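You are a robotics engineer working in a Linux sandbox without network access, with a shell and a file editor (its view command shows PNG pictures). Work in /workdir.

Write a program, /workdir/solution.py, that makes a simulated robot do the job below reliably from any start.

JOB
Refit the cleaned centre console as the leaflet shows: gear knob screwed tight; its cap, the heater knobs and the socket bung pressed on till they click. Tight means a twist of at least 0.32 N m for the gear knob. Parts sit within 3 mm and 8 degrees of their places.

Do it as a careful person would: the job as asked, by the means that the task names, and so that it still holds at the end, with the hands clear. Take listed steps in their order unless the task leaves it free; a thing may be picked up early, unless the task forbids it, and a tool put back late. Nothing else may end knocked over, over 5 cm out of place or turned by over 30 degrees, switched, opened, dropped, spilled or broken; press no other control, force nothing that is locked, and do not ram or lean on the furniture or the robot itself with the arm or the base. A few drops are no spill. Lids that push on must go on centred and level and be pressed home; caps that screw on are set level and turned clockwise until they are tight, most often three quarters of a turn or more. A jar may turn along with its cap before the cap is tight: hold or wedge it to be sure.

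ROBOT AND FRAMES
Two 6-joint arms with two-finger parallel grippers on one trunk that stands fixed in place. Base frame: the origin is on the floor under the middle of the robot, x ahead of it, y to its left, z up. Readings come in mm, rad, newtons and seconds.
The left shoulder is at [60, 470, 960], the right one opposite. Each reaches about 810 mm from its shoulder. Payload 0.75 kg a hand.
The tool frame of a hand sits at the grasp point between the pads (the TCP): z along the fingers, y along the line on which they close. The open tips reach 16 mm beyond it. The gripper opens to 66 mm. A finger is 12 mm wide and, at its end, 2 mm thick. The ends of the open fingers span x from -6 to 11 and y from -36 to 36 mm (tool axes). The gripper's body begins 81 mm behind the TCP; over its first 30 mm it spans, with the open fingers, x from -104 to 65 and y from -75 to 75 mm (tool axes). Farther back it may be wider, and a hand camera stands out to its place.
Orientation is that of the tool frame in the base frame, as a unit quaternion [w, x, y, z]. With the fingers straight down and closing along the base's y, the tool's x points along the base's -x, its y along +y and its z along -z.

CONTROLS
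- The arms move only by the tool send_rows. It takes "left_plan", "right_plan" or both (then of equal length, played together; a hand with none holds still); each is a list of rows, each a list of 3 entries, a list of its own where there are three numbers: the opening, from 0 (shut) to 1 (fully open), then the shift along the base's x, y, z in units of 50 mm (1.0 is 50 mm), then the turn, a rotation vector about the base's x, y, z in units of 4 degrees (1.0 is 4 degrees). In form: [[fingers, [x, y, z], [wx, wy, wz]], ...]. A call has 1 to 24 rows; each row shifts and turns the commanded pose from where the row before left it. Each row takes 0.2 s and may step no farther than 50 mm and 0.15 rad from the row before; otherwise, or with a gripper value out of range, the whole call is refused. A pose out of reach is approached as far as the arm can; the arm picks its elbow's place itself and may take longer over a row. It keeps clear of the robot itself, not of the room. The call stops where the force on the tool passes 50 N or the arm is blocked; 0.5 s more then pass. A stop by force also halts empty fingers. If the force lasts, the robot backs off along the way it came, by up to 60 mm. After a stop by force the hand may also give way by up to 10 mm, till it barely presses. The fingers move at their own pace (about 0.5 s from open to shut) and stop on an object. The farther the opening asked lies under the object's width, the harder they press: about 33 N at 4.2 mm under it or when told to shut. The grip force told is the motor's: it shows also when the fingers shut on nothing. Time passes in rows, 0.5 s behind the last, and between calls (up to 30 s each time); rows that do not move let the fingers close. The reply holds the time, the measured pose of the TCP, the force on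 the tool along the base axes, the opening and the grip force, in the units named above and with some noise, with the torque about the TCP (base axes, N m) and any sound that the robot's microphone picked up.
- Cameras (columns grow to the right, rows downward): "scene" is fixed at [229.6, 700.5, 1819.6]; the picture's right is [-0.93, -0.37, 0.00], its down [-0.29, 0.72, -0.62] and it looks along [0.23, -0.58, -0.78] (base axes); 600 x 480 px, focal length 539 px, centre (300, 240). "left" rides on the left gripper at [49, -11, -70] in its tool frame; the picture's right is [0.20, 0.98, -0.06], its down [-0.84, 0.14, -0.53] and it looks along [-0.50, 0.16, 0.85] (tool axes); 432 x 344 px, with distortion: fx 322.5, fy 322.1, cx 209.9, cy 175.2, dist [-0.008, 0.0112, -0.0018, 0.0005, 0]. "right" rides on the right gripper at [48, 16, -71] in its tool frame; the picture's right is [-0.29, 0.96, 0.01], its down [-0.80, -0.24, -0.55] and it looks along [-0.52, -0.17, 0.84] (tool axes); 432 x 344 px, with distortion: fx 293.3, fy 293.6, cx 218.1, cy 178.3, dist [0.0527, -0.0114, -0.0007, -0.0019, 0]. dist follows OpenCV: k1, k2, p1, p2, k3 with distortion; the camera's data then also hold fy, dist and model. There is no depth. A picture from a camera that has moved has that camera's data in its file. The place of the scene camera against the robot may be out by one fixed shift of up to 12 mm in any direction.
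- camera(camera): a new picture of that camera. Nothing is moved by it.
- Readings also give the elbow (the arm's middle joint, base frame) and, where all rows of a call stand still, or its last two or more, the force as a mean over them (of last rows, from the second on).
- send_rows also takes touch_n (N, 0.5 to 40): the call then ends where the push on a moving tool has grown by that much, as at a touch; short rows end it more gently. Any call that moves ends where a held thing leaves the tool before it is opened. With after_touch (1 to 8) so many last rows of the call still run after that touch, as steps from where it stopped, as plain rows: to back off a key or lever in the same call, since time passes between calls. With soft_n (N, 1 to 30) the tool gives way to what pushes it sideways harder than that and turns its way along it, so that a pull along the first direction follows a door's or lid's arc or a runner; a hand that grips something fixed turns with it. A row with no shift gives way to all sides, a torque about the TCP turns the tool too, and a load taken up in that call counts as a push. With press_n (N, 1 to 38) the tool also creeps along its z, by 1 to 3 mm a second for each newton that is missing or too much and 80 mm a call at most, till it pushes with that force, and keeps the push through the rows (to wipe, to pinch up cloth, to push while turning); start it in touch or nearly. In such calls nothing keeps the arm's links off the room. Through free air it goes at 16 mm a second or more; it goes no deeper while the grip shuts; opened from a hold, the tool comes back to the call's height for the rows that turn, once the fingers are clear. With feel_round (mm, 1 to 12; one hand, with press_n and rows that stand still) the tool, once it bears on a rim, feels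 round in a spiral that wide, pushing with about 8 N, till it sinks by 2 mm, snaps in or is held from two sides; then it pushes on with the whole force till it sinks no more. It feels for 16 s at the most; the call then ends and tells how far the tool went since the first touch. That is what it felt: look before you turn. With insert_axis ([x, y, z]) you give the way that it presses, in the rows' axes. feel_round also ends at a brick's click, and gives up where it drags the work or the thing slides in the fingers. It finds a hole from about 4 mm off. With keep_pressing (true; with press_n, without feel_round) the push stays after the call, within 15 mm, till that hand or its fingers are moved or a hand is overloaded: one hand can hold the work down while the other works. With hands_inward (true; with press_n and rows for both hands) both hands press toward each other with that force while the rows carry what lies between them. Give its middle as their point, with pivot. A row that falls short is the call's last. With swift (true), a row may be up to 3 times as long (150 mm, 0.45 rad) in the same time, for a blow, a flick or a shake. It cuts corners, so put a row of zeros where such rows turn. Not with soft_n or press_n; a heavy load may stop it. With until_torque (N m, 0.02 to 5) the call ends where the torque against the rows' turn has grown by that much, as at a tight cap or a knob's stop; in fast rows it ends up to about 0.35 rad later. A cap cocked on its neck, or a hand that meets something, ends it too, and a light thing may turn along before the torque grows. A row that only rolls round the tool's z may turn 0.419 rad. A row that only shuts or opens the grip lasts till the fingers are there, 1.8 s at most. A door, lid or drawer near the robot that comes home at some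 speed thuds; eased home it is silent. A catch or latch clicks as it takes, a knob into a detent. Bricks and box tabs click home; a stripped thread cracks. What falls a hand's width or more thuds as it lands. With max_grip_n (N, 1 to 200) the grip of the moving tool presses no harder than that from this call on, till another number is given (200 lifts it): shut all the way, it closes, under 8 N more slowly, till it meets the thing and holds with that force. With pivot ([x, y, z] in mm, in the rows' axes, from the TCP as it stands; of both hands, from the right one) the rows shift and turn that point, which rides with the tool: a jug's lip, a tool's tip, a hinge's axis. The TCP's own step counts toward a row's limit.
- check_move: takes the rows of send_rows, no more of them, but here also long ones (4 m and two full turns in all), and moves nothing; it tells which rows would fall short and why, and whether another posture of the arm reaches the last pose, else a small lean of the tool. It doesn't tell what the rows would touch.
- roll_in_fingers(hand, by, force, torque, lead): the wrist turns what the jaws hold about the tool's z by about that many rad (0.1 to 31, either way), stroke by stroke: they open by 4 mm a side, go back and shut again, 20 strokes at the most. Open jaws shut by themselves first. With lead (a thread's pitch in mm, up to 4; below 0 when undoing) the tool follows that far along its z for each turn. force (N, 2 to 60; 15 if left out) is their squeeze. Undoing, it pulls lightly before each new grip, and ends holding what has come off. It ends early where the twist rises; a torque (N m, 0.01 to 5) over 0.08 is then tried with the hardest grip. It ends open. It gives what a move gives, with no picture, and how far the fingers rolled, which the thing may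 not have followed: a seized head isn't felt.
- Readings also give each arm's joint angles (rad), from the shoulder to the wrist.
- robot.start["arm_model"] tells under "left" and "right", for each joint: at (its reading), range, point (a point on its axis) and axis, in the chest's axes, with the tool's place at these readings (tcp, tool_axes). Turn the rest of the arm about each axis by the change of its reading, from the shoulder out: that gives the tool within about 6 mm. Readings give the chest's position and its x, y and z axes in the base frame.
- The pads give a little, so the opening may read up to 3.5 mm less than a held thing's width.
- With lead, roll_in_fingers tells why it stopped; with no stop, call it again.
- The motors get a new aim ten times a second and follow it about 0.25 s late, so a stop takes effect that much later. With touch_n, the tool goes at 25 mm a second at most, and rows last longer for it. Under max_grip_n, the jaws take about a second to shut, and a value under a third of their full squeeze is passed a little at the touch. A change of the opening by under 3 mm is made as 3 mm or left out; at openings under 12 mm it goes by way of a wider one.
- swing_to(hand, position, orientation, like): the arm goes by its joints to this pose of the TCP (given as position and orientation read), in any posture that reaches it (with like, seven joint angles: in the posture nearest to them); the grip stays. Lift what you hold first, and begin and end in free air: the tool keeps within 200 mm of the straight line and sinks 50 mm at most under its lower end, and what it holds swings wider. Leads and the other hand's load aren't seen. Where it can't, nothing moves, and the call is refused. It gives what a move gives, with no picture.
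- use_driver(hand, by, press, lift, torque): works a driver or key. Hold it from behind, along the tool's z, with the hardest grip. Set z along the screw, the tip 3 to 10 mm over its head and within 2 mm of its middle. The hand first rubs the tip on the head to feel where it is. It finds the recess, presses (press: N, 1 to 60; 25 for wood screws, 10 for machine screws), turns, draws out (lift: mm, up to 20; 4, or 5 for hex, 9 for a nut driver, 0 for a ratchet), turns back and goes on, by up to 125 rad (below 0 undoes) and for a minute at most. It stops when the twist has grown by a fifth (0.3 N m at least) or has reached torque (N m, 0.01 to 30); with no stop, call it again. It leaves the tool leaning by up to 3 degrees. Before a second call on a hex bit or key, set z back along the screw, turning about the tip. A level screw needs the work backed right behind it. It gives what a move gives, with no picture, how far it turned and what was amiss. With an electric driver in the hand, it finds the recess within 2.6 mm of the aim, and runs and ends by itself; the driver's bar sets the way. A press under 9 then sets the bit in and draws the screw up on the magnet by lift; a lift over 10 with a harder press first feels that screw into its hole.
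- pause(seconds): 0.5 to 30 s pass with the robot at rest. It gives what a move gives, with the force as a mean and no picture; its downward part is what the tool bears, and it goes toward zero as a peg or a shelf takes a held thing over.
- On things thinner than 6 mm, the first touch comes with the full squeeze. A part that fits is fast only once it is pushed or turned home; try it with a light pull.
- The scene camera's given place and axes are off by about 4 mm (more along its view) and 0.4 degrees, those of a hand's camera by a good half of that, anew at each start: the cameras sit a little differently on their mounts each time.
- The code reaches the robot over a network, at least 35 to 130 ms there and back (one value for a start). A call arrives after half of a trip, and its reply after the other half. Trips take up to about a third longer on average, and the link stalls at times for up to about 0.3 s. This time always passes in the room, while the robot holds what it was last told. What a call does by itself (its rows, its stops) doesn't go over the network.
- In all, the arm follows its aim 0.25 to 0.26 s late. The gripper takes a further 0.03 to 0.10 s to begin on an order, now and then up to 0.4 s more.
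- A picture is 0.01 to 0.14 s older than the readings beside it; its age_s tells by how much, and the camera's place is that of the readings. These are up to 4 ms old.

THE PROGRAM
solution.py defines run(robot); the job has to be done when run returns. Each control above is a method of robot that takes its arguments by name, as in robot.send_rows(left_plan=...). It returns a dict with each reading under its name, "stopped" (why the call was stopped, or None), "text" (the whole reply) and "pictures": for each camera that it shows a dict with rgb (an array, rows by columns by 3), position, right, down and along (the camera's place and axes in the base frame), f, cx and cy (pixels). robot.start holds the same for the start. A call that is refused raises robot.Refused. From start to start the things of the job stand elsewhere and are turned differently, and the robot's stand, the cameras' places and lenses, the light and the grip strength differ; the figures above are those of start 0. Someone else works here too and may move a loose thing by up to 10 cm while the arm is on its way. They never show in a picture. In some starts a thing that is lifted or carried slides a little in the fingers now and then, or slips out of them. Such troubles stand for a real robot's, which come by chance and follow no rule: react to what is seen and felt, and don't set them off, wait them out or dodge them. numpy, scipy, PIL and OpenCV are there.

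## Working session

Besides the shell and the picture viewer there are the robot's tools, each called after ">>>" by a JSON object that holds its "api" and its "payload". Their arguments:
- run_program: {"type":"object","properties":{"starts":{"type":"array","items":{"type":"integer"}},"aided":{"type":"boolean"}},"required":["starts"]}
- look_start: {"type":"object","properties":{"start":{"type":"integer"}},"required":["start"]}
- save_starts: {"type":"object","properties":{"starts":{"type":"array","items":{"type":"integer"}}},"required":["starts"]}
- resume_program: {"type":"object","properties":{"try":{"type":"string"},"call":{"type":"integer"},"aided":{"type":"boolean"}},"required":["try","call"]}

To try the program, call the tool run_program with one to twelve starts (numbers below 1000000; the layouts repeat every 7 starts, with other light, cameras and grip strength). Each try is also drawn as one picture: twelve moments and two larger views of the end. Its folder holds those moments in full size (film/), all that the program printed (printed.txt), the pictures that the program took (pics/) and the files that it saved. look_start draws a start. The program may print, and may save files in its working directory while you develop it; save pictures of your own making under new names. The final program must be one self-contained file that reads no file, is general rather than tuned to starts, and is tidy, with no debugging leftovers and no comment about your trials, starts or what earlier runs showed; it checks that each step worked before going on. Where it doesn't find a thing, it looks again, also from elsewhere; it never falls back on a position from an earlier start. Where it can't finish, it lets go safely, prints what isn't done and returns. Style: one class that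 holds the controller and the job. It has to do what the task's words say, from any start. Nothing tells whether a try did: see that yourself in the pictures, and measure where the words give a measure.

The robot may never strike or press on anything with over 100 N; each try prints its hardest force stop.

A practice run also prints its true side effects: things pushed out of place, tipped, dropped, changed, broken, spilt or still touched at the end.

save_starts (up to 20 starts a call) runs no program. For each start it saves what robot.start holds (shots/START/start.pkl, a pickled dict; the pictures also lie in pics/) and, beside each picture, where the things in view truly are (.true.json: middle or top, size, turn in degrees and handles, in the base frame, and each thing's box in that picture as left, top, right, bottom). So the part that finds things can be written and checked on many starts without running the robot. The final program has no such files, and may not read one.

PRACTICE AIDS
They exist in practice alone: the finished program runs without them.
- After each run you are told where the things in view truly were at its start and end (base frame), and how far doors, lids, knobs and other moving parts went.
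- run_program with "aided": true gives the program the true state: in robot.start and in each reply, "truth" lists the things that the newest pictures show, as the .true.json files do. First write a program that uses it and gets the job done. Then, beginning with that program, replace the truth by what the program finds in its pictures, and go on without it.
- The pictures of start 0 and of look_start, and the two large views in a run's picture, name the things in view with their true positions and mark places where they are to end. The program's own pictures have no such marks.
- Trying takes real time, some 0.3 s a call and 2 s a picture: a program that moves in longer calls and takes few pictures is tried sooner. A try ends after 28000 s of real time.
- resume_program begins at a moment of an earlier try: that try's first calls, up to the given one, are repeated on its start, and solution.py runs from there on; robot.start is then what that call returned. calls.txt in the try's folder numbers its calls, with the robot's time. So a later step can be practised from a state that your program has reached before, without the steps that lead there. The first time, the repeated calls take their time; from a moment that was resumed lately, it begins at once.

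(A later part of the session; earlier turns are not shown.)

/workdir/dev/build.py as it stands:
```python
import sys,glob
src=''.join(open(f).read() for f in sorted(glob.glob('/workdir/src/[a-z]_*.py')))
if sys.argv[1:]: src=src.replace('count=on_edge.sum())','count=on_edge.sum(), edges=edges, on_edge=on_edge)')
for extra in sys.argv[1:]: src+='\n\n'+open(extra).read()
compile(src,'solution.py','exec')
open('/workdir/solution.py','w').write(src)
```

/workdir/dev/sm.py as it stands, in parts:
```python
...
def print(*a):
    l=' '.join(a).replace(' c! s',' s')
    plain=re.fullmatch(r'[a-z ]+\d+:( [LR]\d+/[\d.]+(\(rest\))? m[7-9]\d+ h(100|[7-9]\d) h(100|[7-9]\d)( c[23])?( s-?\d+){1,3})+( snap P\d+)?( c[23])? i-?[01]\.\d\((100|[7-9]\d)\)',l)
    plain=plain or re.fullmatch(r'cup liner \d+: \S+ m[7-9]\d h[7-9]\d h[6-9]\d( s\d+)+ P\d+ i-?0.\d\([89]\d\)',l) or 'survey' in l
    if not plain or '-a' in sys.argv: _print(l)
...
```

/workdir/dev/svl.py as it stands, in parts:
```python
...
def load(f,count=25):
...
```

View /workdir/tmp/v2004.png

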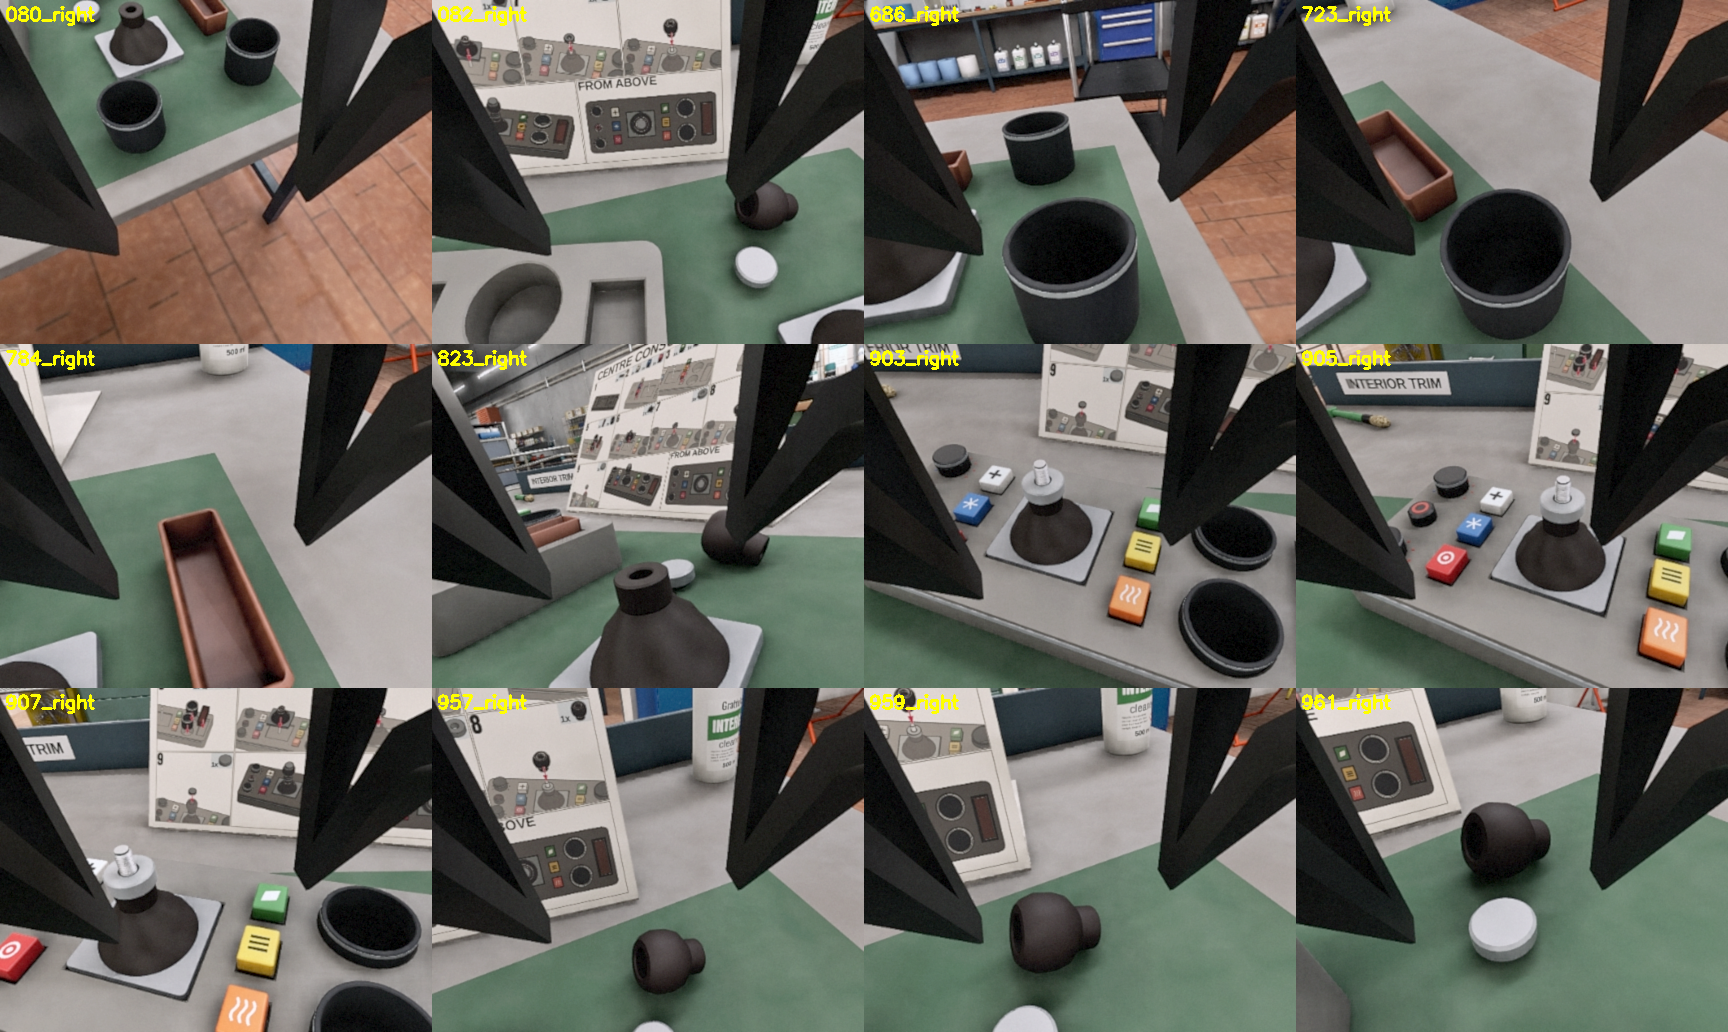

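View /workdir/tmp/v2004b.png

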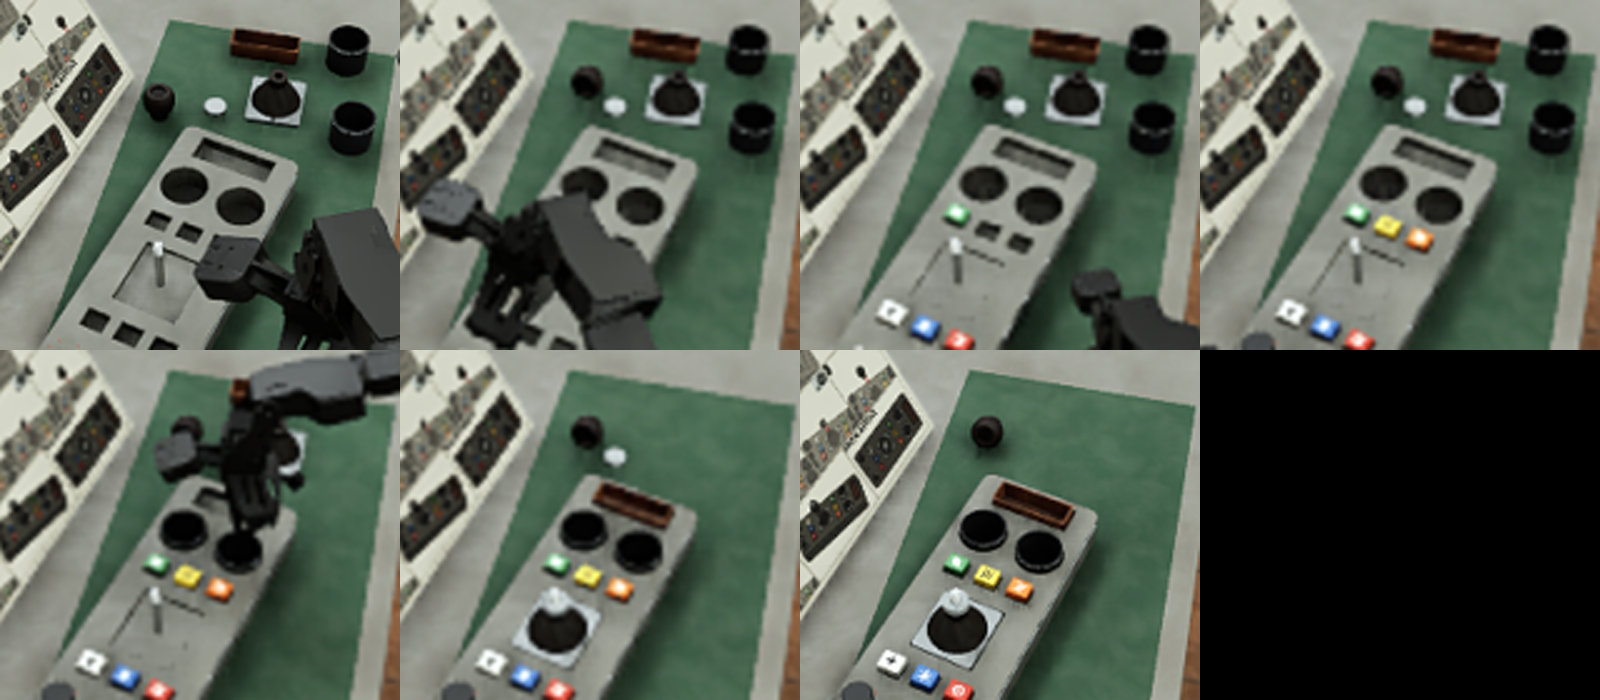

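```bash
cd /workdir && python - <<'E'
import cv2, numpy as np, json
ns=['000_right','020_right','022_right','025_right','027_right','030_right','061_right','063_right']
ims=[]
for n in ns:
    im=cv2.imread(f'runs/053_start2004/pics/{n}.png'); im=(255*(im/255)**.7).astype('u1')[::-1,::-1].copy(); cv2.putText(im,n,(5,20),0,.6,(0,255,255),2); ims.append(im)
    j=json.load(open(f'runs/053_start2004/pics/{n}.json')); print(n, {k:j[k] for k in j if k in('position','along')})
fs=['pics/000_scene','pics/004_scene','film/01_39s','film/02_84s']
for n in fs:
    im=cv2.resize(cv2.imread(f'runs/053_start2004/{n}.png')[80:252,220:436],None,fx=2,fy=2,interpolation=cv2.INTER_CUBIC); cv2.putText(im,n,(5,20),0,.6,(0,255,255),2); ims.append(im)
cv2.imwrite('tmp/v2004.png',np.vstack([np.hstack(ims[i:i+4]) for i in range(0,12,4)]))
E
head -40 runs/053_start2004/calls.txt; cat src/n_survey.py
```

```text
000_right {'position': [211.9, -96.0, 1139.1], 'along': [0.6166, -0.1746, -0.7676]}
020_right {'position': [455.0, -215.4, 1034.6], 'along': [0.6272, 0.1346, -0.7671]}
022_right {'position': [547.7, -275.9, 918.7], 'along': [0.3408, 0.5853, -0.7357]}
025_right {'position': [541.3, -170.9, 920.4], 'along': [0.5113, -0.3884, -0.7666]}
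027_right {'position': [418.0, -216.4, 927.4], 'along': [0.8568, 0.3074, -0.414]}
030_right {'position': [635.7, -284.9, 892.3], 'along': [0.9555, 0.0789, -0.2844]}
061_right {'position': [368.2, -349.4, 1025.9], 'along': [0.4405, -0.0526, -0.8962]}
063_right {'position': [319.1, -119.7, 1024.8], 'along': [0.3987, 0.2138, -0.8919]}
1 4.4 s send_rows
2 8.8 s send_rows
3 8.9 s camera
4 15.6 s send_rows
5 15.7 s camera
6 20.0 s send_rows
7 20.1 s camera
8 25.3 s send_rows
9 25.4 s camera
10 28.7 s send_rows
11 28.8 s camera
12 34.4 s send_rows
13 35.2 s send_rows
14 39.4 s send_rows
15 39.5 s camera
16 43.7 s send_rows
17 43.8 s camera
18 49.4 s send_rows
19 49.5 s camera
20 53.1 s send_rows
21 53.2 s camera
22 57.0 s send_rows
23 57.1 s camera
24 62.4 s send_rows
25 65.4 s send_rows
26 65.5 s camera
27 68.9 s send_rows
28 69.0 s camera
29 73.5 s send_rows
30 73.6 s camera
31 77.4 s send_rows
32 77.5 s camera
33 80.9 s send_rows
34 81.0 s camera
35 84.5 s send_rows
36 84.6 s camera
37 87.0 s send_rows
38 87.1 s camera
39 91.3 s send_rows
40 91.4 s camera

    # ------------------------------------------------------------ finding things

    def viewpoint(self, hand, point, distance, turn=0, lean=-15):
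        """A pose from which a hand's camera looks at a point, as steeply as the arm's reach allows."""
        balls, blocks, eye = gripper_balls(FULL_GAP), self.obstacles() + [self.bench(40)], self.mount(hand)[:3, 3]
        for extra, lean in itertools.product((0, 60, 150, 300), range(lean, 46, 3)):
            pose = leaning_tool((0, 0, 0), bearing(hand, point) + turn * DEG, lean * DEG)
            pose[:3, 3] = point - carry(pose, eye + unit([20, 0, 0] - eye) * (distance + extra))
            if self.reaches(hand, pose) and self.room(pose, balls, blocks) > 20:
                return pose
        return None

    def look_at(self, hand, point, distance, **how):
        pose = self.viewpoint(hand, point, distance, **how)
        if pose is not None:
            self.travel(hand, pose)
        return self.look(hand)

    def overviews(self, first):
        """The given view and then, one by one, views of the bench's middle from both hands."""
        yield first
        for y, (hand, shoulder) in itertools.product((0.4, 0.1), SHOULDERS.items()):
            self.travel(hand, leaning_tool((340, y * shoulder[1], 1070), -np.sign(shoulder[1]) * 1.7 * y, 5 * DEG))
            yield self.look(hand)

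    def find_console(self, first):
        """Sets the first estimate of the console's place and of the scale."""
        places = grid(BENCH_MIDDLE + CONSOLE_HEIGHT * UP, (180, 300), 7)
        for view in self.overviews(first):
            for yaw in (-90, 90):
                fits = []
                for size in (0.94, 1.0, 1.06):
                    outline, doubt = scaled(console_outline, size), spread(40, 40, 40, 1, 1, 3)
                    rests = [turn_z((yaw + turn) * DEG) for turn in range(-44, 45, 4)]
                    fits += [(fit_edges(view, outline, inverse(view.pose) @ pose, doubt, (8, 5, 3, 2)), size)
                             for pose in best_places([view], outline, rests, places, 3, 2)]
                fit, size = max(fits, key=lambda item: item[0].count * item[0].support)
                if fit.support > 0.62 and fit.seen > 0.4:
                    pose, gain = settled(view, view.pose @ fit.pose @ shift(z=-CONSOLE_HEIGHT * size), BENCH_MIDDLE[2])
                    middle = pose[:3, 3] + CONSOLE_HEIGHT * size * gain * UP
                    self.first_estimate[30:] = *middle, yaw_of(pose), size * gain
                    self.estimate = self.first_estimate.copy()
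                    return
        raise RuntimeError("the console was not found")

    def calibrate(self, hand):
        """Looks at the console from several postures, which tells how the arm's readings are off."""
        end = min((-1, 1), key=lambda side: norm(self.on_console(100 * side)[:3, 3] - SHOULDERS[hand]))
        count = 0
        for x, distance, turn, lean, gap in ((130, 230, 0, 0, 66), (150, 150, 50, 0, 44), (150, 150, -50, 0, 66),
                                             (90, 230, 0, 25, 34), (110, 200, 25, 10, 66), (110, 200, -25, 10, 66)):
            self.arms[hand].gap = gap
            point = self.on_console(end * x)[:3, 3]
            count += self.sight_console(self.look_at(hand, point, distance if count else 280, turn=turn, lean=lean))
            if count == 4:
                break
        self.arms[hand].gap = FULL_GAP
        if count < 3:
            raise RuntimeError(f"the {hand} hand's camera could not measure the console")

    def place_scene_camera(self, view):
        """Corrects the scene camera's pose so that it sees the console where the hands measured it."""
        fit = best_fit(view, scaled(console_outline, self.scale), [inverse(view.pose) @ self.on_console()],
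                       spread(30, 30, 20, 0.5, 0.5, 0.7), 40)
        if fit.support > 0.6:
            view.pose = self.on_console() @ inverse(fit.pose)

    def find_leaflet(self, first):
        """The leaflet's pose and scale; from then on the hands keep clear of it."""
        places = grid(self.on_console(0, 0, -CONSOLE_HEIGHT)[:3, 3] + [250, 0, 0], (230, 330), 7)
        rests = [turn_z(yaw * DEG) @ LEAFLET_SLOPE for yaw in range(-134, -45, 4)]
        outline, doubt = rigid(LEAFLET_EDGES), spread(30, 30, 30, 1.5, 3, 2)
        for view in self.overviews(first):
            fit = max((fit_edges(view, outline, inverse(view.pose) @ pose, doubt, (8, 6, 4, 2))
                       for pose in best_places([view], outline, rests, places, 3, 4)), key=lambda fit: fit.count)
            if fit.support > 0.6 and fit.seen > 0.4:
                pose, size = settled(view, view.pose @ fit.pose, self.table)
                for up in range(0, int(LEAFLET_HEIGHT * size), 25):
                    foot = shift(*carry(pose, (0, up, 0))) @ turn_z(yaw_of(pose))
                    self.fixtures.append(block(foot @ shift(y=30), (LEAFLET_HALF * size + 3, 30), foot[2, 3] + 20))
                self.screens.append(carry(pose, LEAFLET_EDGES[:, :3] * size))
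                return pose, size
        raise RuntimeError("the leaflet was not found")

    def nearer_hands(self, point):
        return sorted(self.arms, key=lambda hand: norm(point - SHOULDERS[hand]))

    def read_leaflet(self, leaflet, size):
        """The colours that the leaflet's view from above shows in the switch holes."""
        middle = shift(*PLAN_MIDDLE * size)
        point, doubt = (leaflet @ middle)[:3, 3], adjoint(middle) @ spread(15, 15, 15, 2, 2, 2) @ adjoint(middle).T
        faces = size * np.array([oblong(x, y, 0, 2.9, 3.5, 0, 1)[:, :3] for x, y in PLAN_SWITCHES])
        for hand, (distance, turn) in itertools.product(self.nearer_hands(point), ((170, 0), (220, -15), (280, 15))):
            view = self.look_at(hand, point, distance, turn=turn, lean=21)
            poses = [inverse(view.pose) @ leaflet @ shift(z=depth) for depth in (0, -10, 10, -20, 20)]
            fit = best_fit(view, scaled(rigid(PLAN_EDGES), size), poses, doubt, 60, 4)
            pixels = project(view, carry(fit.pose, faces))
            if fit.support > 0.65 and usable(view, pixels).all():
                return np.median(sample(view.rgb, pixels), axis=1)
        raise RuntimeError("the leaflet could not be read")

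    def bench_places(self, pitch):
        """Points of the bench round the console where nothing is known to stand."""
        places = carry(self.on_console(z=-CONSOLE_HEIGHT), grid((0, 40, 0), (560, 300), pitch))
        reach = np.min([norm((places - shoulder)[:, :2], axis=1) for shoulder in SHOULDERS.values()], axis=0)
        room = block_distances(self.obstacles(), places + UP)
        return places[(reach < 790) & (places[:, 0] > TRUNK_HALF[0] + 35) & (room > 8 + pitch / 2)]

    def scan(self, hand, point, distance=300, **how):
        """A look round a point, without the leaflet and, unless a part may lie on it, the console; notes bare bench."""
        view = self.look_at(hand, point, distance, **how)
        view.range = 560
        rim = carry(self.on_console(), RIM_EDGES[:, :3] * self.scale)
        body = np.vstack([rim, rim - CONSOLE_HEIGHT * self.scale * UP])
        for screen in self.screens + [body] * (not any(part.lost and part.upset for part in self.parts)):
            blot(view, view.free, carry(inverse(view.pose), screen), 2)
        red, green, blue = np.moveaxis(view.soft / self.grey(hand), 2, 0)
        places, bare = self.bench_places(10), (green > 0.5) & (green > 0.88 * np.maximum(red, blue))
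        self.ground = np.unique(np.vstack([self.ground, places[margins(view, places, [bare])[0] > 10]]), axis=0)
        return view

    def rate(self, views, kind, pose):
        """A thing of some kind near a pose: where exactly it stands, its colour and how well it fits the views."""
        outline, fallen = part_outline(kind, self.scale), toppled(pose)
        doubt = doubt_of(kind, spread(4, 4, 1.5, 0.3, 0.3, 8) + fallen * ASKEW)
        starts = [pose @ turn_z(turn * DEG) for turn in ([0] if kind.round else (0, -5, 5))]
        starts += scatter(pose, doubt, 12 * fallen)
        radius, count = (12, 2) if fallen else (6, 1)
        thing, fits = Record(kind=kind, pose=pose, colour=np.zeros(3), score=0), []
        for view in views:
            poses = [inverse(view.pose) @ start for start in starts]
            if usable(view, project(view, poses[0][:3, 3])) and norm(poses[0][:3, 3]) < view.range:
                fits.append((view, best_fit(view, outline, poses, doubt, radius, count, reaches=(4, 2))))
        weights = np.array([fit.seen * (fit.seen > 0.5) * (300 / norm(fit.pose[:3, 3])) ** 2 for _, fit in fits])
        supports = weights * [fit.support for _, fit in fits]
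        if supports.any():
            view, fit = fits[supports.argmax()]
            thing.pose = merged(view.pose @ fit.pose, fits) if fallen else upright(view.pose @ fit.pose)
            thing.score = supports.sum() / (weights.sum() + 0.08) - ODD * fallen
            colours = [self.colour(view, kind, fit.pose) for view, fit in fits]
            thing.colour = np.average(colours, axis=0, weights=supports)
        return thing

    def candidates(self, views, kind, places, count, upset):
        """The likeliest things of one kind among some places; upset ones may lie any way up."""
        flat = [0] if kind.round else np.arange(-82.5, 90, 15)
        fallen = [(ON_HEAD, flat)] + [(kind.side, range(first, first + 40, 10)) for first in range(0, 360, 40)]
        for tilt, turns in [(ON_FOOT, flat)] + fallen * upset:
            rests = [turn_z(yaw_of(self.on_console()) + turn * DEG) @ self.lying(kind, tilt) for turn in turns]
            width, number = (3, 3) if tilt else (2, count)
            for pose in best_places(views, part_outline(kind, self.scale), rests, places, width, number):
                yield from (self.rate(views, kind, pose @ turn) for turn in kind.lookalikes)

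    def cocked(self, views, part):
        """The likeliest things among the ways in which a part may sit askew in its seat."""
        kind, seat = part.kind, self.on_console(*part.seat)
        places = np.vstack([carry(seat, grid(share * kind.entry * UP, (12, 12), 3)) for share in (0.3, 0.6, 0.9)])
        for tilt, first in itertools.product((30, 50, 70), range(-45, 315, 90)):
            rests = [turn_z(yaw_of(seat) + turn * DEG) @ self.lying(kind, tilt * DEG, spin * DEG)
                     for turn in range(first, first + 90, 15) for spin in range(0, 1 if kind.round else 180, 45)]
            yield self.rate(views, kind, *best_places(views, part_outline(kind, self.scale), rests, places, 3, 1))

    def share(self, parts, things):
        """Pairs of a part and a thing that may be it, each at a spot of its own, such that they match best in all."""
        things, spots = sorted(things, key=lambda thing: -thing.score), {}
        for thing in things:
            spots.setdefault(next(n for n, other in enumerate(things) if self.overlap(thing, other)), []).append(thing)
        nothing = Record(score=0)
        choices = [[next((thing for thing in spot if self.may_be(part, thing)), nothing) for spot in spots.values()]
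                   for part in parts]
        gains = np.array([[max(thing.score - POSSIBLE, 0) for thing in row] for row in choices])
        pairs = zip(*linear_sum_assignment(-gains))
        return [(parts[row], choices[row][column]) for row, column in pairs if gains[row, column]]

    def identify(self, views):
        """Finds lost parts in some views, with a closer look at those in doubt."""
        bench, lost, things = self.bench_places(3.5), [part for part in self.parts if part.lost], []
        deck = np.vstack([carry(self.on_console(z=z), grid((0, 0, 0), CONSOLE_HALF * self.scale, 4)) for z in (0, 12)])
        deck, depth = deck[block_distances(self.obstacles(), deck + 6 * UP) > 5], depth_inside(self.ground, bench)
        for kind in KINDS:
            upset = [part.upset for part in lost if part.kind is kind]
            places = np.vstack([bench[depth > -80], deck]) if any(upset) else bench[depth > -5]
            places = places[busy(views, places + kind.height * UP, kind.half.max() + 6)] if upset else []
            if len(places):
                things += self.candidates(views, kind, places, 2 * len(upset) + 5, any(upset))
        for part in lost:
            if part.upset and norm((part.pose - self.on_console(*part.seat))[:2, 3]) < 25:
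                things += self.cocked(views, part)
        checked = []
        while doubtful := [one for _, one in self.share(lost, things) if one.score < SURE and id(one) not in checked]:
            point = doubtful[0].pose[:3, 3]
            views = views + [self.scan(self.nearer_hands(point)[0], point, 200)]
            for thing in [thing for thing in things if self.overlap(thing, doubtful[0])]:
                vars(thing).update(vars(self.rate(views, thing.kind, thing.pose)))
                checked.append(id(thing))
        for part, thing in self.share(lost, [thing for thing in things if thing.score > LIKELY]):
            part.pose, part.lost = nearer_twin(thing.pose, part.pose), False
            part.colour = thing.colour if part.colour is None else part.colour

    def search_bench(self):
        """Looks over the whole bench round the console, then again from other sides, till no part is missing."""
        for turn in (0, 30, -30):
            views = []
            for hand in self.arms:
                unseen = np.array([place for place in self.bench_places(35) if self.nearer_hands(place)[0] == hand])
                while len(unseen):
                    distances = norm(unseen[:, None] - unseen, axis=2)
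                    best = np.maximum(120 - distances, 0).sum(1).argmax()
                    views.append(self.scan(hand, unseen[best], turn=turn))
                    unseen = unseen[(margins(views[-1], unseen + 15 * UP, [True])[0] < 15) & (distances[best] > 60)]
            self.identify(views)
            if not any(part.lost for part in self.parts):
                return

    def search(self, part):
        """Looks for a part that is not where it was: near by at first, then everywhere."""
        point, views = np.array([*part.pose[:2, 3], self.table]), []
        hand = self.nearer_hands(point)[0]
        for offsets in ([(0, 0)], [(0, 70), (70, 0), (0, -70), (-70, 0)]):
            views += [self.scan(hand, point + (x, y, 0)) for x, y in offsets]
            self.identify(views)
            if not part.lost:
                return
        part.upset = True
        self.search_bench()
        if part.lost:
            raise RuntimeError(f"the {part.name} was not found")

    def survey(self):
        """Calibrates the arms, finds all parts and reads where the switches go."""
        for hand in self.arms:
            self.park(hand)
        overview = make_view(self.robot.camera(camera="scene")["pictures"]["scene"])
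        self.find_console(overview)
        for hand in self.arms:
            self.calibrate(hand)
        self.place_scene_camera(overview)
        wanted = self.read_leaflet(*self.find_leaflet(overview))
        self.parts = [Record(name=kind.name, kind=kind, seat=seat, pose=self.on_console(), colour=None, lost=True,
                             upset=False, fitted=False) for step in STEPS for kind, *seat in step]
        self.search_bench()
        switches = self.parts[:len(wanted)]
        if any(switch.lost for switch in switches):
            raise RuntimeError("not all switches were found")
        found = [switch.colour for switch in switches]
        for name, hole, index in zip(COLOUR_NAMES, colour_order(wanted), colour_order(found)):
            self.parts[hole] = switches[index]
            switches[index].name, switches[index].seat[:2] = name + " switch", SWITCH_HOLES[hole]
```

View /workdir/tmp/v2004.png

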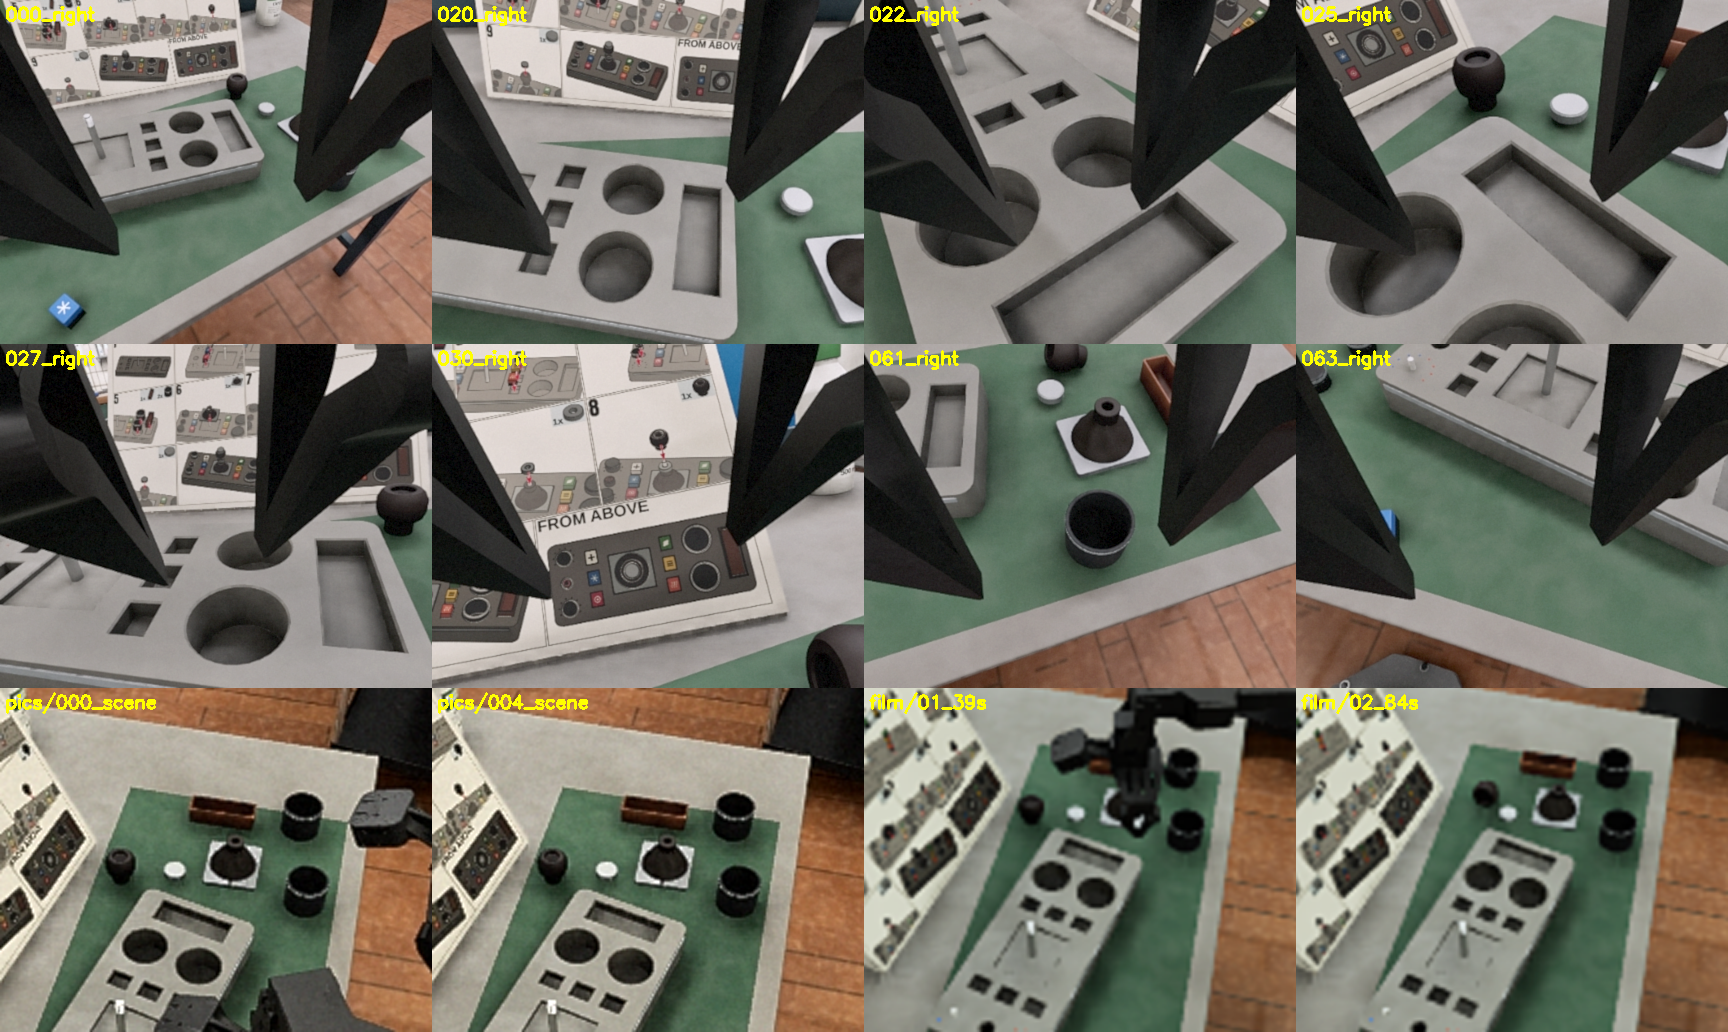

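```bash
cd /workdir && cp solution.py tmp/final_v12.py && python dev/build.py dev/dbg.py && cat dev/rep.py dev/ed.py && cat src/k_control.py
```

```text
"""helpers to go through a recorded try offline"""
import sys,pickle,time,glob
sys.path[:0]=['/workdir','/workdir/dev']
from solution import *
import solution as S
from mont import mont
from lib import draw, gn
class Replay:
    def __init__(s,folder):
        s.folder=folder; s.log=pickle.load(open(f'/workdir/runs/{folder}/log.pkl','rb')); s.states=pickle.load(open(f'/workdir/runs/{folder}/states.pkl','rb'))
        s.trace=open(f'/workdir/runs/{folder}/trace.txt').read().split('\n')
    def at(s,n,after=False):
        """the controller as kept last before (or first after) call n, with the readings of call n"""
        J=object.__new__(ConsoleFitter); ks=sorted(s.states)
        k=min([k for k in ks if k>=n] or ks[-1:]) if after else max([k for k in ks if k<=n] or ks[:1])
        vars(J).update(pickle.loads(s.states[k]))
        for p in J.parts: p.kind=[k for k in KINDS if k.name==p.kind.name][0]
        for _,_,r in s.log[max(0,n-8):n+1]: J.readings.update(r)
        J.robot=Record(log=s.log[:n+1],camera=lambda camera: s.log[n][2]); return J
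    def view(s,n,after=False):
        J=s.at(n,after); return J,J.look(s.log[n][1]['camera'])
class Player:
    def __init__(s,log,n): s.all=log; s.log=log[:n+1]
    def __getattr__(s,name):
        def call(**kw):
            e=s.all[len(s.log)]; assert e[0]==name,(len(s.log),e[0],name); s.log.append(e); return e[2]
        return call
def steps(f,a,b,h,name=None):
    R=f if isinstance(f,Replay) else Replay(f); J=R.at(a)
    for n in range(a,b+1):
        k,kw,r=R.log[n]; J.readings.update(r)
        if k=='camera':
            print(n,'cam',[(np.round(t['centre'],1).tolist(),t['tilt']) for t in r.get('truth',[]) if t['name']==name]); continue
        p=kw.get(h+'_plan')
        if p: print(n,len(p),'%.0f'%(66*p[-1][0]),np.sum([x[1] for x in p],0)*50,carry(J.tool(h),[3,0,12]),np.round(r[h+'_force']),r[h+'_finger_gap'],r.get('heard',''))
def joints(R,a,b,h):
    """command less reading less sag, in mrad, for each call from a kept state on"""
    J=R.at(a); C=J.arms[h].command.copy(); last=J.angles(h)
    for n in range(a+1,b+1):
        k,kw,r=R.log[n]; J.readings.update(r); p=kw.get(h+'_plan')
        if not p: continue
        for x in p: C[:3,3]+=np.array(x[1])*50; C[:3,:3]=Rotation.from_rotvec(np.array(x[2])*4*DEG).as_matrix()@C[:3,:3]
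        q=J.angles(h); print(n,len(p),'dq',np.round((q-last)*1000).astype(int),'err',np.round((arm_angles(h,C)-q+joint_give(q,ARM_WEIGHTS))*1000).astype(int),carry(J.tool(h),[3,0,3]).round(1),np.round(r[h+'_force']).astype(int),r[h+'_finger_gap']); last=q
def sub(f,a,b):
    f='/workdir/'+(f if '/' in f else f'src/{f}.py'); s=open(f).read(); assert s.count(a)==1,(f,a,s.count(a)); open(f,'w').write(s.replace(a,b))
def cut(f,a,b,new):
    """replace from the start of a up to the start of b"""
    f='/workdir/'+(f if '/' in f else f'src/{f}.py'); s=open(f).read(); assert s.count(a)==1,(f,a,s.count(a)); i=s.index(a); j=s.index(b,i+1) if b else len(s); open(f,'w').write(s[:i]+new+s[j:])
# ---------------------------------------------------------------- the controller and the job

class ConsoleFitter:
    """Drives both arms and refits the console."""

    def __init__(self, robot):
        self.robot = robot
        self.readings = dict(robot.start)
        self.first_estimate = np.array([0.0] * 30 + [0, 0, 0, 0, 1])
        self.estimate, self.doubt = self.first_estimate.copy(), np.diag(FIRST_DOUBT ** 2)
        self.sightings = []
        self.slide = 0.0
        self.sounds = ""
        self.parts = []
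        self.fixtures = [block(np.eye(4), TRUNK_HALF, TRUNK_TOP)]
        self.screens = []
        self.ground = np.empty((0, 3))
        self.arms = {}
        for hand in SHOULDERS:
            mount = inverse(self.read_pose(hand)) @ make_view(robot.start["pictures"][hand]).stated
            self.arms[hand] = Record(command=self.felt_command(hand), heading=np.zeros(6), gap=FULL_GAP, mount=mount,
                                     greys=[], balks=[], part=None, hold=None, grip=None, origin=None, parked=False)

    # ------------------------------------------------------------ what is known

    @property
    def scale(self):
        return self.estimate[34]

    @property
    def table(self):
        return self.estimate[32] - CONSOLE_HEIGHT * self.scale

    @property
    def clicked(self):
        return self.sounds.rfind("snap") > self.sounds.rfind("pop")

    def bench(self, margin=0):
        return block(np.eye(4), (2000, 2000), self.table + margin)

    def on_console(self, x=0.0, y=0.0, z=0.0):
        return console_pose(self.estimate) @ shift(x * self.scale, y * self.scale, z * self.scale)

    def read_pose(self, hand):
        pose = shift(*self.readings[hand + "_position"])
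        pose[:3, :3] = Rotation.from_quat(np.roll(self.readings[hand + "_orientation"], -1)).as_matrix()
        return pose

    def angles(self, hand):
        return arm_angles(hand, self.read_pose(hand))

    def gap(self, hand):
        return self.readings[hand + "_finger_gap"]

    def push(self, hand):
        return self.readings[hand + "_force"][2]

    def felt_command(self, hand):
        """About the commanded pose that holds the soft arm where it is, with the push that it has."""
        return arm_pose(hand, self.angles(hand) - joint_give(self.angles(hand), ARM_WEIGHTS - self.push(hand) * UP))

    def tool(self, hand, angles=None):
        """The tool's true pose, now or at these read angles."""
        return true_pose(hand, self.angles(hand) if angles is None else angles, self.estimate[ARM_ERRORS[hand]])

    def angles_for(self, hand, pose):
        """The angles that are read when the tool truly is at this pose."""
        errors = self.estimate[ARM_ERRORS[hand]]
        return arm_angles(hand, shift(*-errors[6:]) @ pose) - errors[:6]

    def mount(self, hand):
        return as_pose(self.estimate[MOUNT_ERRORS[hand]]) @ self.arms[hand].mount

    def reaches(self, hand, pose):
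        angles = self.angles_for(hand, pose)
        return bool(np.all((angles > LOWEST_ANGLES) & (angles < HIGHEST_ANGLES - 0.05)))

    def skin(self, part, pose=None):
        return carry(part.pose if pose is None else pose, part.kind.skin * self.scale)

    def lying(self, kind, tilt, spin=0.0):
        """The pose of a part that rests on the ground with some tilt, its middle over the origin."""
        pose = turn_y(tilt) @ turn_z(spin) @ shift(z=-kind.height * self.scale / 2)
        return shift(z=-carry(pose, kind.skin * self.scale)[:, 2].min()) @ pose if tilt else turn_z(spin)

    def obstacles(self, ignored=None):
        """Blocks for everything that stands on the table."""
        lever = self.on_console(LEVER_X, 0, LEVER_TOP)
        blocks = self.fixtures + [block(self.on_console(), CONSOLE_HALF * self.scale, self.estimate[32], 12),
                                  block(lever, (6, 6), lever[2, 3], 6)]
        for y in (-SPINDLE_Y, SPINDLE_Y):
            spindle = self.on_console(HEATER_X, y, SPINDLE_TOP)
            blocks.append(block(spindle, (4, 4), spindle[2, 3], 4))
        for part in self.parts:
            if not (part is ignored or part.lost or any(part is arm.part for arm in self.arms.values())):
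                middle = part.pose @ shift(z=part.kind.height * self.scale / 2)
                half = np.hypot(part.kind.half, toppled(middle) * part.kind.height / 2) * self.scale
                blocks.append(block(middle, half, self.skin(part)[:, 2].max(), half[0] * part.kind.round))
        return blocks

    def room(self, pose, balls, blocks):
        """The least distance of balls that ride on the tool from the blocks."""
        return (block_distances(blocks, carry(pose, balls[:, :3])) - balls[:, 3]).min()

    # ------------------------------------------------------------ moving

    def send(self, hand, commands):
        """Takes the commanded pose through these poses; tells whether all rows ran and the arm went with them."""
        arm, rows = self.arms[hand], []
        for command in commands:
            rows += rows_between(arm.command, command, arm.gap / FULL_GAP)
            arm.command = command
        arm.parked = False
        for first in range(0, len(rows), 24):
            reply = self.robot.send_rows(**{hand + "_plan": rows[first:first + 24]})
            self.readings.update(reply)
            self.sounds += reply.get("heard", "")
            if reply["stopped"]:
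                arm.command = self.read_pose(hand)
                return False
        felt = self.felt_command(hand)
        held_back = norm((felt - arm.command)[:3, 3]) > 40 + abs(self.push(hand))
        if held_back and "out of reach" not in self.readings["text"]:
            arm.command = felt
            return False
        return True

    def follow(self, hand, path, learn=0.7, press=0.0):
        """Goes through joint angles, leading each joint by its sag and friction; a miss is made up next time."""
        arm, commands = self.arms[hand], []
        start = last = self.angles(hand)
        for angles in path:
            moves = np.abs(angles - last) > 0.0006
            arm.heading = np.where(moves, np.sign(angles - last), arm.heading)
            last = np.where(moves, angles, last)
            sag = joint_give(angles, ARM_WEIGHTS - press * UP)
            commands.append(arm_pose(hand, angles - sag + JOINT_PLAY * arm.heading))
        done = self.send(hand, commands)
        if done:
            reached = self.read_pose(hand)
            meant = arm_pose(hand, self.angles(hand) + learn * (path[-1] - self.angles(hand)) * (last != start))
            missed = as_step(inverse(meant) @ reached)
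            arm.command = arm.command @ as_pose(missed / max(1, norm(missed[:3]) / 8, norm(missed[3:]) / 0.04))
        return done

    def glide(self, hand, goal, pace=10.0, learn=0.7):
        """Goes straight to a pose, by so many mm a row."""
        start = self.tool(hand)
        step = as_step(inverse(start) @ goal)
        count = int(max(norm(step[:3]), 200 * norm(step[3:])) / pace) + 1
        path = [self.angles_for(hand, blend(start, goal, (n + 1) / count)) for n in range(count)]
        return self.follow(hand, path, learn)

    def miss(self, hand, goal, way, point=(0, 0, 12)):
        """How far a point that rides on the tool still has to go along a way, and how far it is to the side."""
        offset = carry(self.tool(hand), point) - carry(goal, point)
        return -offset @ way, offset - (offset @ way) * way

    def swung(self, hand, way, aside):
        """The commanded pose moved across a way by the wrist alone, whose joints stick least."""
        x, y, _ = np.linalg.solve(np.column_stack([self.tool(hand)[:3, :2], way]), aside) / HAND
        return self.arms[hand].command @ shift(z=-HAND) @ as_pose([0, 0, 0, -y, x, 0]) @ shift(z=HAND)

    def nudge(self, hand, way, length, aside=(0, 0, 0)):
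        return self.send(hand, [shift(*way * length) @ self.swung(hand, way, aside)])

    def stir(self, hand, radius):
        """Takes the fingertips once round a small level circle."""
        commands = [self.swung(hand, -UP, point) for point in circle(0, 0, 0, radius, 8)[:, :3]]
        return self.send(hand, commands + [self.arms[hand].command])

    def creep(self, hand, goal, way, point=(0, 0, 12), within=0.8):
        """Goes the last millimetres to a pose in small, corrected steps; tells whether it got there."""
        spare = self.miss(hand, goal, way, point)[0] + 9
        for _ in range(12):
            ahead, aside = self.miss(hand, goal, way, point)
            blocked = self.push(hand) > 20 or spare < (0 if self.push(hand) > 6 else -8)
            if blocked or ahead < 1.2 and norm(aside) < within or ahead < -2.5:
                break
            length = np.clip(0.6 * ahead, 1.5, 6) if ahead > 1.2 else 0
            spare -= length
            if not self.nudge(hand, way, length, -0.6 * aside * (norm(aside) > 0.4)):
                return False
        return self.miss(hand, goal, way, point)[0] < 3

    def lean_on(self, hand, rest, force):
        """Presses down with about this force, from a commanded pose at which the tool just touches."""
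        angles = arm_angles(hand, rest) + joint_give(self.angles(hand), (0, 0, force))
        angles[1] = min(angles[1], SHOULDER_END)
        return self.send(hand, [arm_pose(hand, angles)] * 2)

    def ease(self, hand):
        """Takes the push off, but not so far that the hand would pull."""
        for _ in range(7):
            if self.push(hand) > 7:
                self.lean_on(hand, self.arms[hand].command, max(0.9 * (5 - self.push(hand)), -10))

    def unload(self, hand):
        """Takes the push off till the tool begins to rise."""
        self.ease(hand)
        start = self.tool(hand)[2, 3]
        for _ in range(8):
            if self.tool(hand)[2, 3] > start + 0.4 or not self.nudge(hand, UP, 2):
                break

    def raised(self, hand, pose, height):
        """The pose lifted to a height, and drawn towards the shoulder as far as the arm's reach needs."""
        pose = shift(z=max(height - pose[2, 3], 0)) @ pose
        inward = shift(*3 * unit((SHOULDERS[hand] - pose[:3, 3])[:2]))
        for _ in range(80):
            if self.angles_for(hand, pose)[2] > LOWEST_ANGLES[2] - 0.03:
                break
            pose = inward @ pose
        return pose

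    def travel(self, hand, goal):
        """Goes to a pose by the lowest way that keeps well clear of everything."""
        for other, arm in self.arms.items():
            if other != hand and not arm.parked:
                self.park(other)
        return self.hop(hand, goal)

    def hop(self, hand, goal):
        arm, start = self.arms[hand], self.tool(hand)
        balls = gripper_balls(max(arm.gap, self.gap(hand)))
        if arm.part:
            balls = np.vstack([balls, np.pad(self.skin(arm.part, arm.hold), ((0, 0), (0, 1)))])
        blocks = self.obstacles() + [self.bench()]
        ends = [(pose[:3, 3], self.room(pose, balls, blocks) - 4) for pose in (start, goal)]
        for height in min(start[2, 3], goal[2, 3]) + np.arange(0, 226, 25):
            stops = [self.angles_for(hand, pose) for pose in
                     (start, self.raised(hand, start, height), self.raised(hand, goal, height), goal)]
            path = []
            for first, second in zip(stops, stops[1:]):
                step = as_step(inverse(self.tool(hand, first)) @ self.tool(hand, second))
                count = int(max(norm(step[:3]) / 28, norm(step[3:]) / 0.1) + 1.5)
                path += [first + (second - first) * np.sin(np.pi / 2 * (n + 1) / count) ** 2 for n in range(count)]
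            if all(self.room(pose, balls, blocks) > min(25, *(gap + 0.15 * norm(pose[:3, 3] - at) for at, gap in ends))
                   for pose in (self.tool(hand, angles) for angles in path)):
                break
        return self.follow(hand, path, learn=0.5)

    def park(self, hand):
        """Takes an arm out of the other's way and out of the scene camera's view."""
        point = SHOULDERS[hand] * [1, 1.2, 1] + [250, 0, 70]
        self.hop(hand, leaning_tool(point, 0, 0))
        self.arms[hand].parked = True

    def set_gap(self, hand, gap):
        arm = self.arms[hand]
        arm.gap = float(np.clip(gap, 0, FULL_GAP))
        self.send(hand, [arm.command] * 3)
```

>>> {"api": "run_program", "payload": {"starts": [2004], "aided": true}}

```text
start 2004: the program ran to its end; ended at 1496 s after 1186 calls; force stops 0; side effects: none; picture: runs/054_start2004/film.png
truly, at the start (base frame, mm): centre console middle [584.0, -61.0, 803.0], turned -88.0 degrees; red switch middle [415.0, 225.0, 755.0], turned -100.0 degrees; blue switch middle [364.0, 31.0, 755.0], turned -50.0 degrees; white switch middle [478.0, 332.0, 755.0], turned -52.0 degrees; orange switch middle [317.0, 90.0, 755.0], turned -109.0 degrees; yellow switch middle [420.0, 319.0, 755.0], turned -87.0 degrees; green switch middle [309.0, 242.0, 755.0], turned -79.0 degrees; cup liner middle [477.0, -387.0, 766.0], turned -85.0 degrees; cup liner middle [543.0, -533.0, 766.0], turned -80.0 degrees; coin holder middle [662.0, -495.0, 756.0], turned -74.0 degrees; gear gaiter middle [602.0, -405.0, 769.0], turned -73.0 degrees; gaiter collar middle [681.0, 296.0, 746.0], turned -103.0 degrees; gear knob middle [743.0, -304.0, 765.0], turned -68.0 degrees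; knob cap middle [673.0, -346.0, 749.0], turned -90.0 degrees; heater knob middle [557.0, 239.0, 751.0], turned -44.0 degrees; heater knob middle [475.0, 240.0, 751.0], turned -80.0 degrees
truly, at the end (base frame, mm): centre console middle [584.0, -63.0, 803.0], turned -88.0 degrees; red switch middle [536.0, 54.0, 787.0], turned -88.0 degrees; blue switch middle [580.0, 56.0, 787.0], turned -88.0 degrees; white switch middle [624.0, 58.0, 787.0], turned -88.0 degrees; orange switch middle [542.0, -108.0, 787.0], turned -88.0 degrees; yellow switch middle [586.0, -106.0, 787.0], turned -88.0 degrees; green switch middle [630.0, -105.0, 787.0], turned -88.0 degrees; cup liner middle [629.0, -171.0, 776.0], turned 5.0 degrees; cup liner middle [549.0, -175.0, 776.0], turned -36.0 degrees; coin holder middle [590.0, -242.0, 786.0], turned -88.0 degrees; gear gaiter middle [583.0, -25.0, 811.0], turned -88.0 degrees; gaiter collar middle [583.0, -26.0, 844.0], turned -88.0 degrees; gear knob middle [583.0, -26.0, 874.0], turned -177.0 degrees; knob cap middle [583.0, -26.0, 901.0], turned -106.0 degrees; heater knob middle [525.0, 113.0, 799.0], turned -58.0 degrees; heater knob middle [631.0, 117.0, 799.0], turned 8.0 degrees
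real 1689s
```

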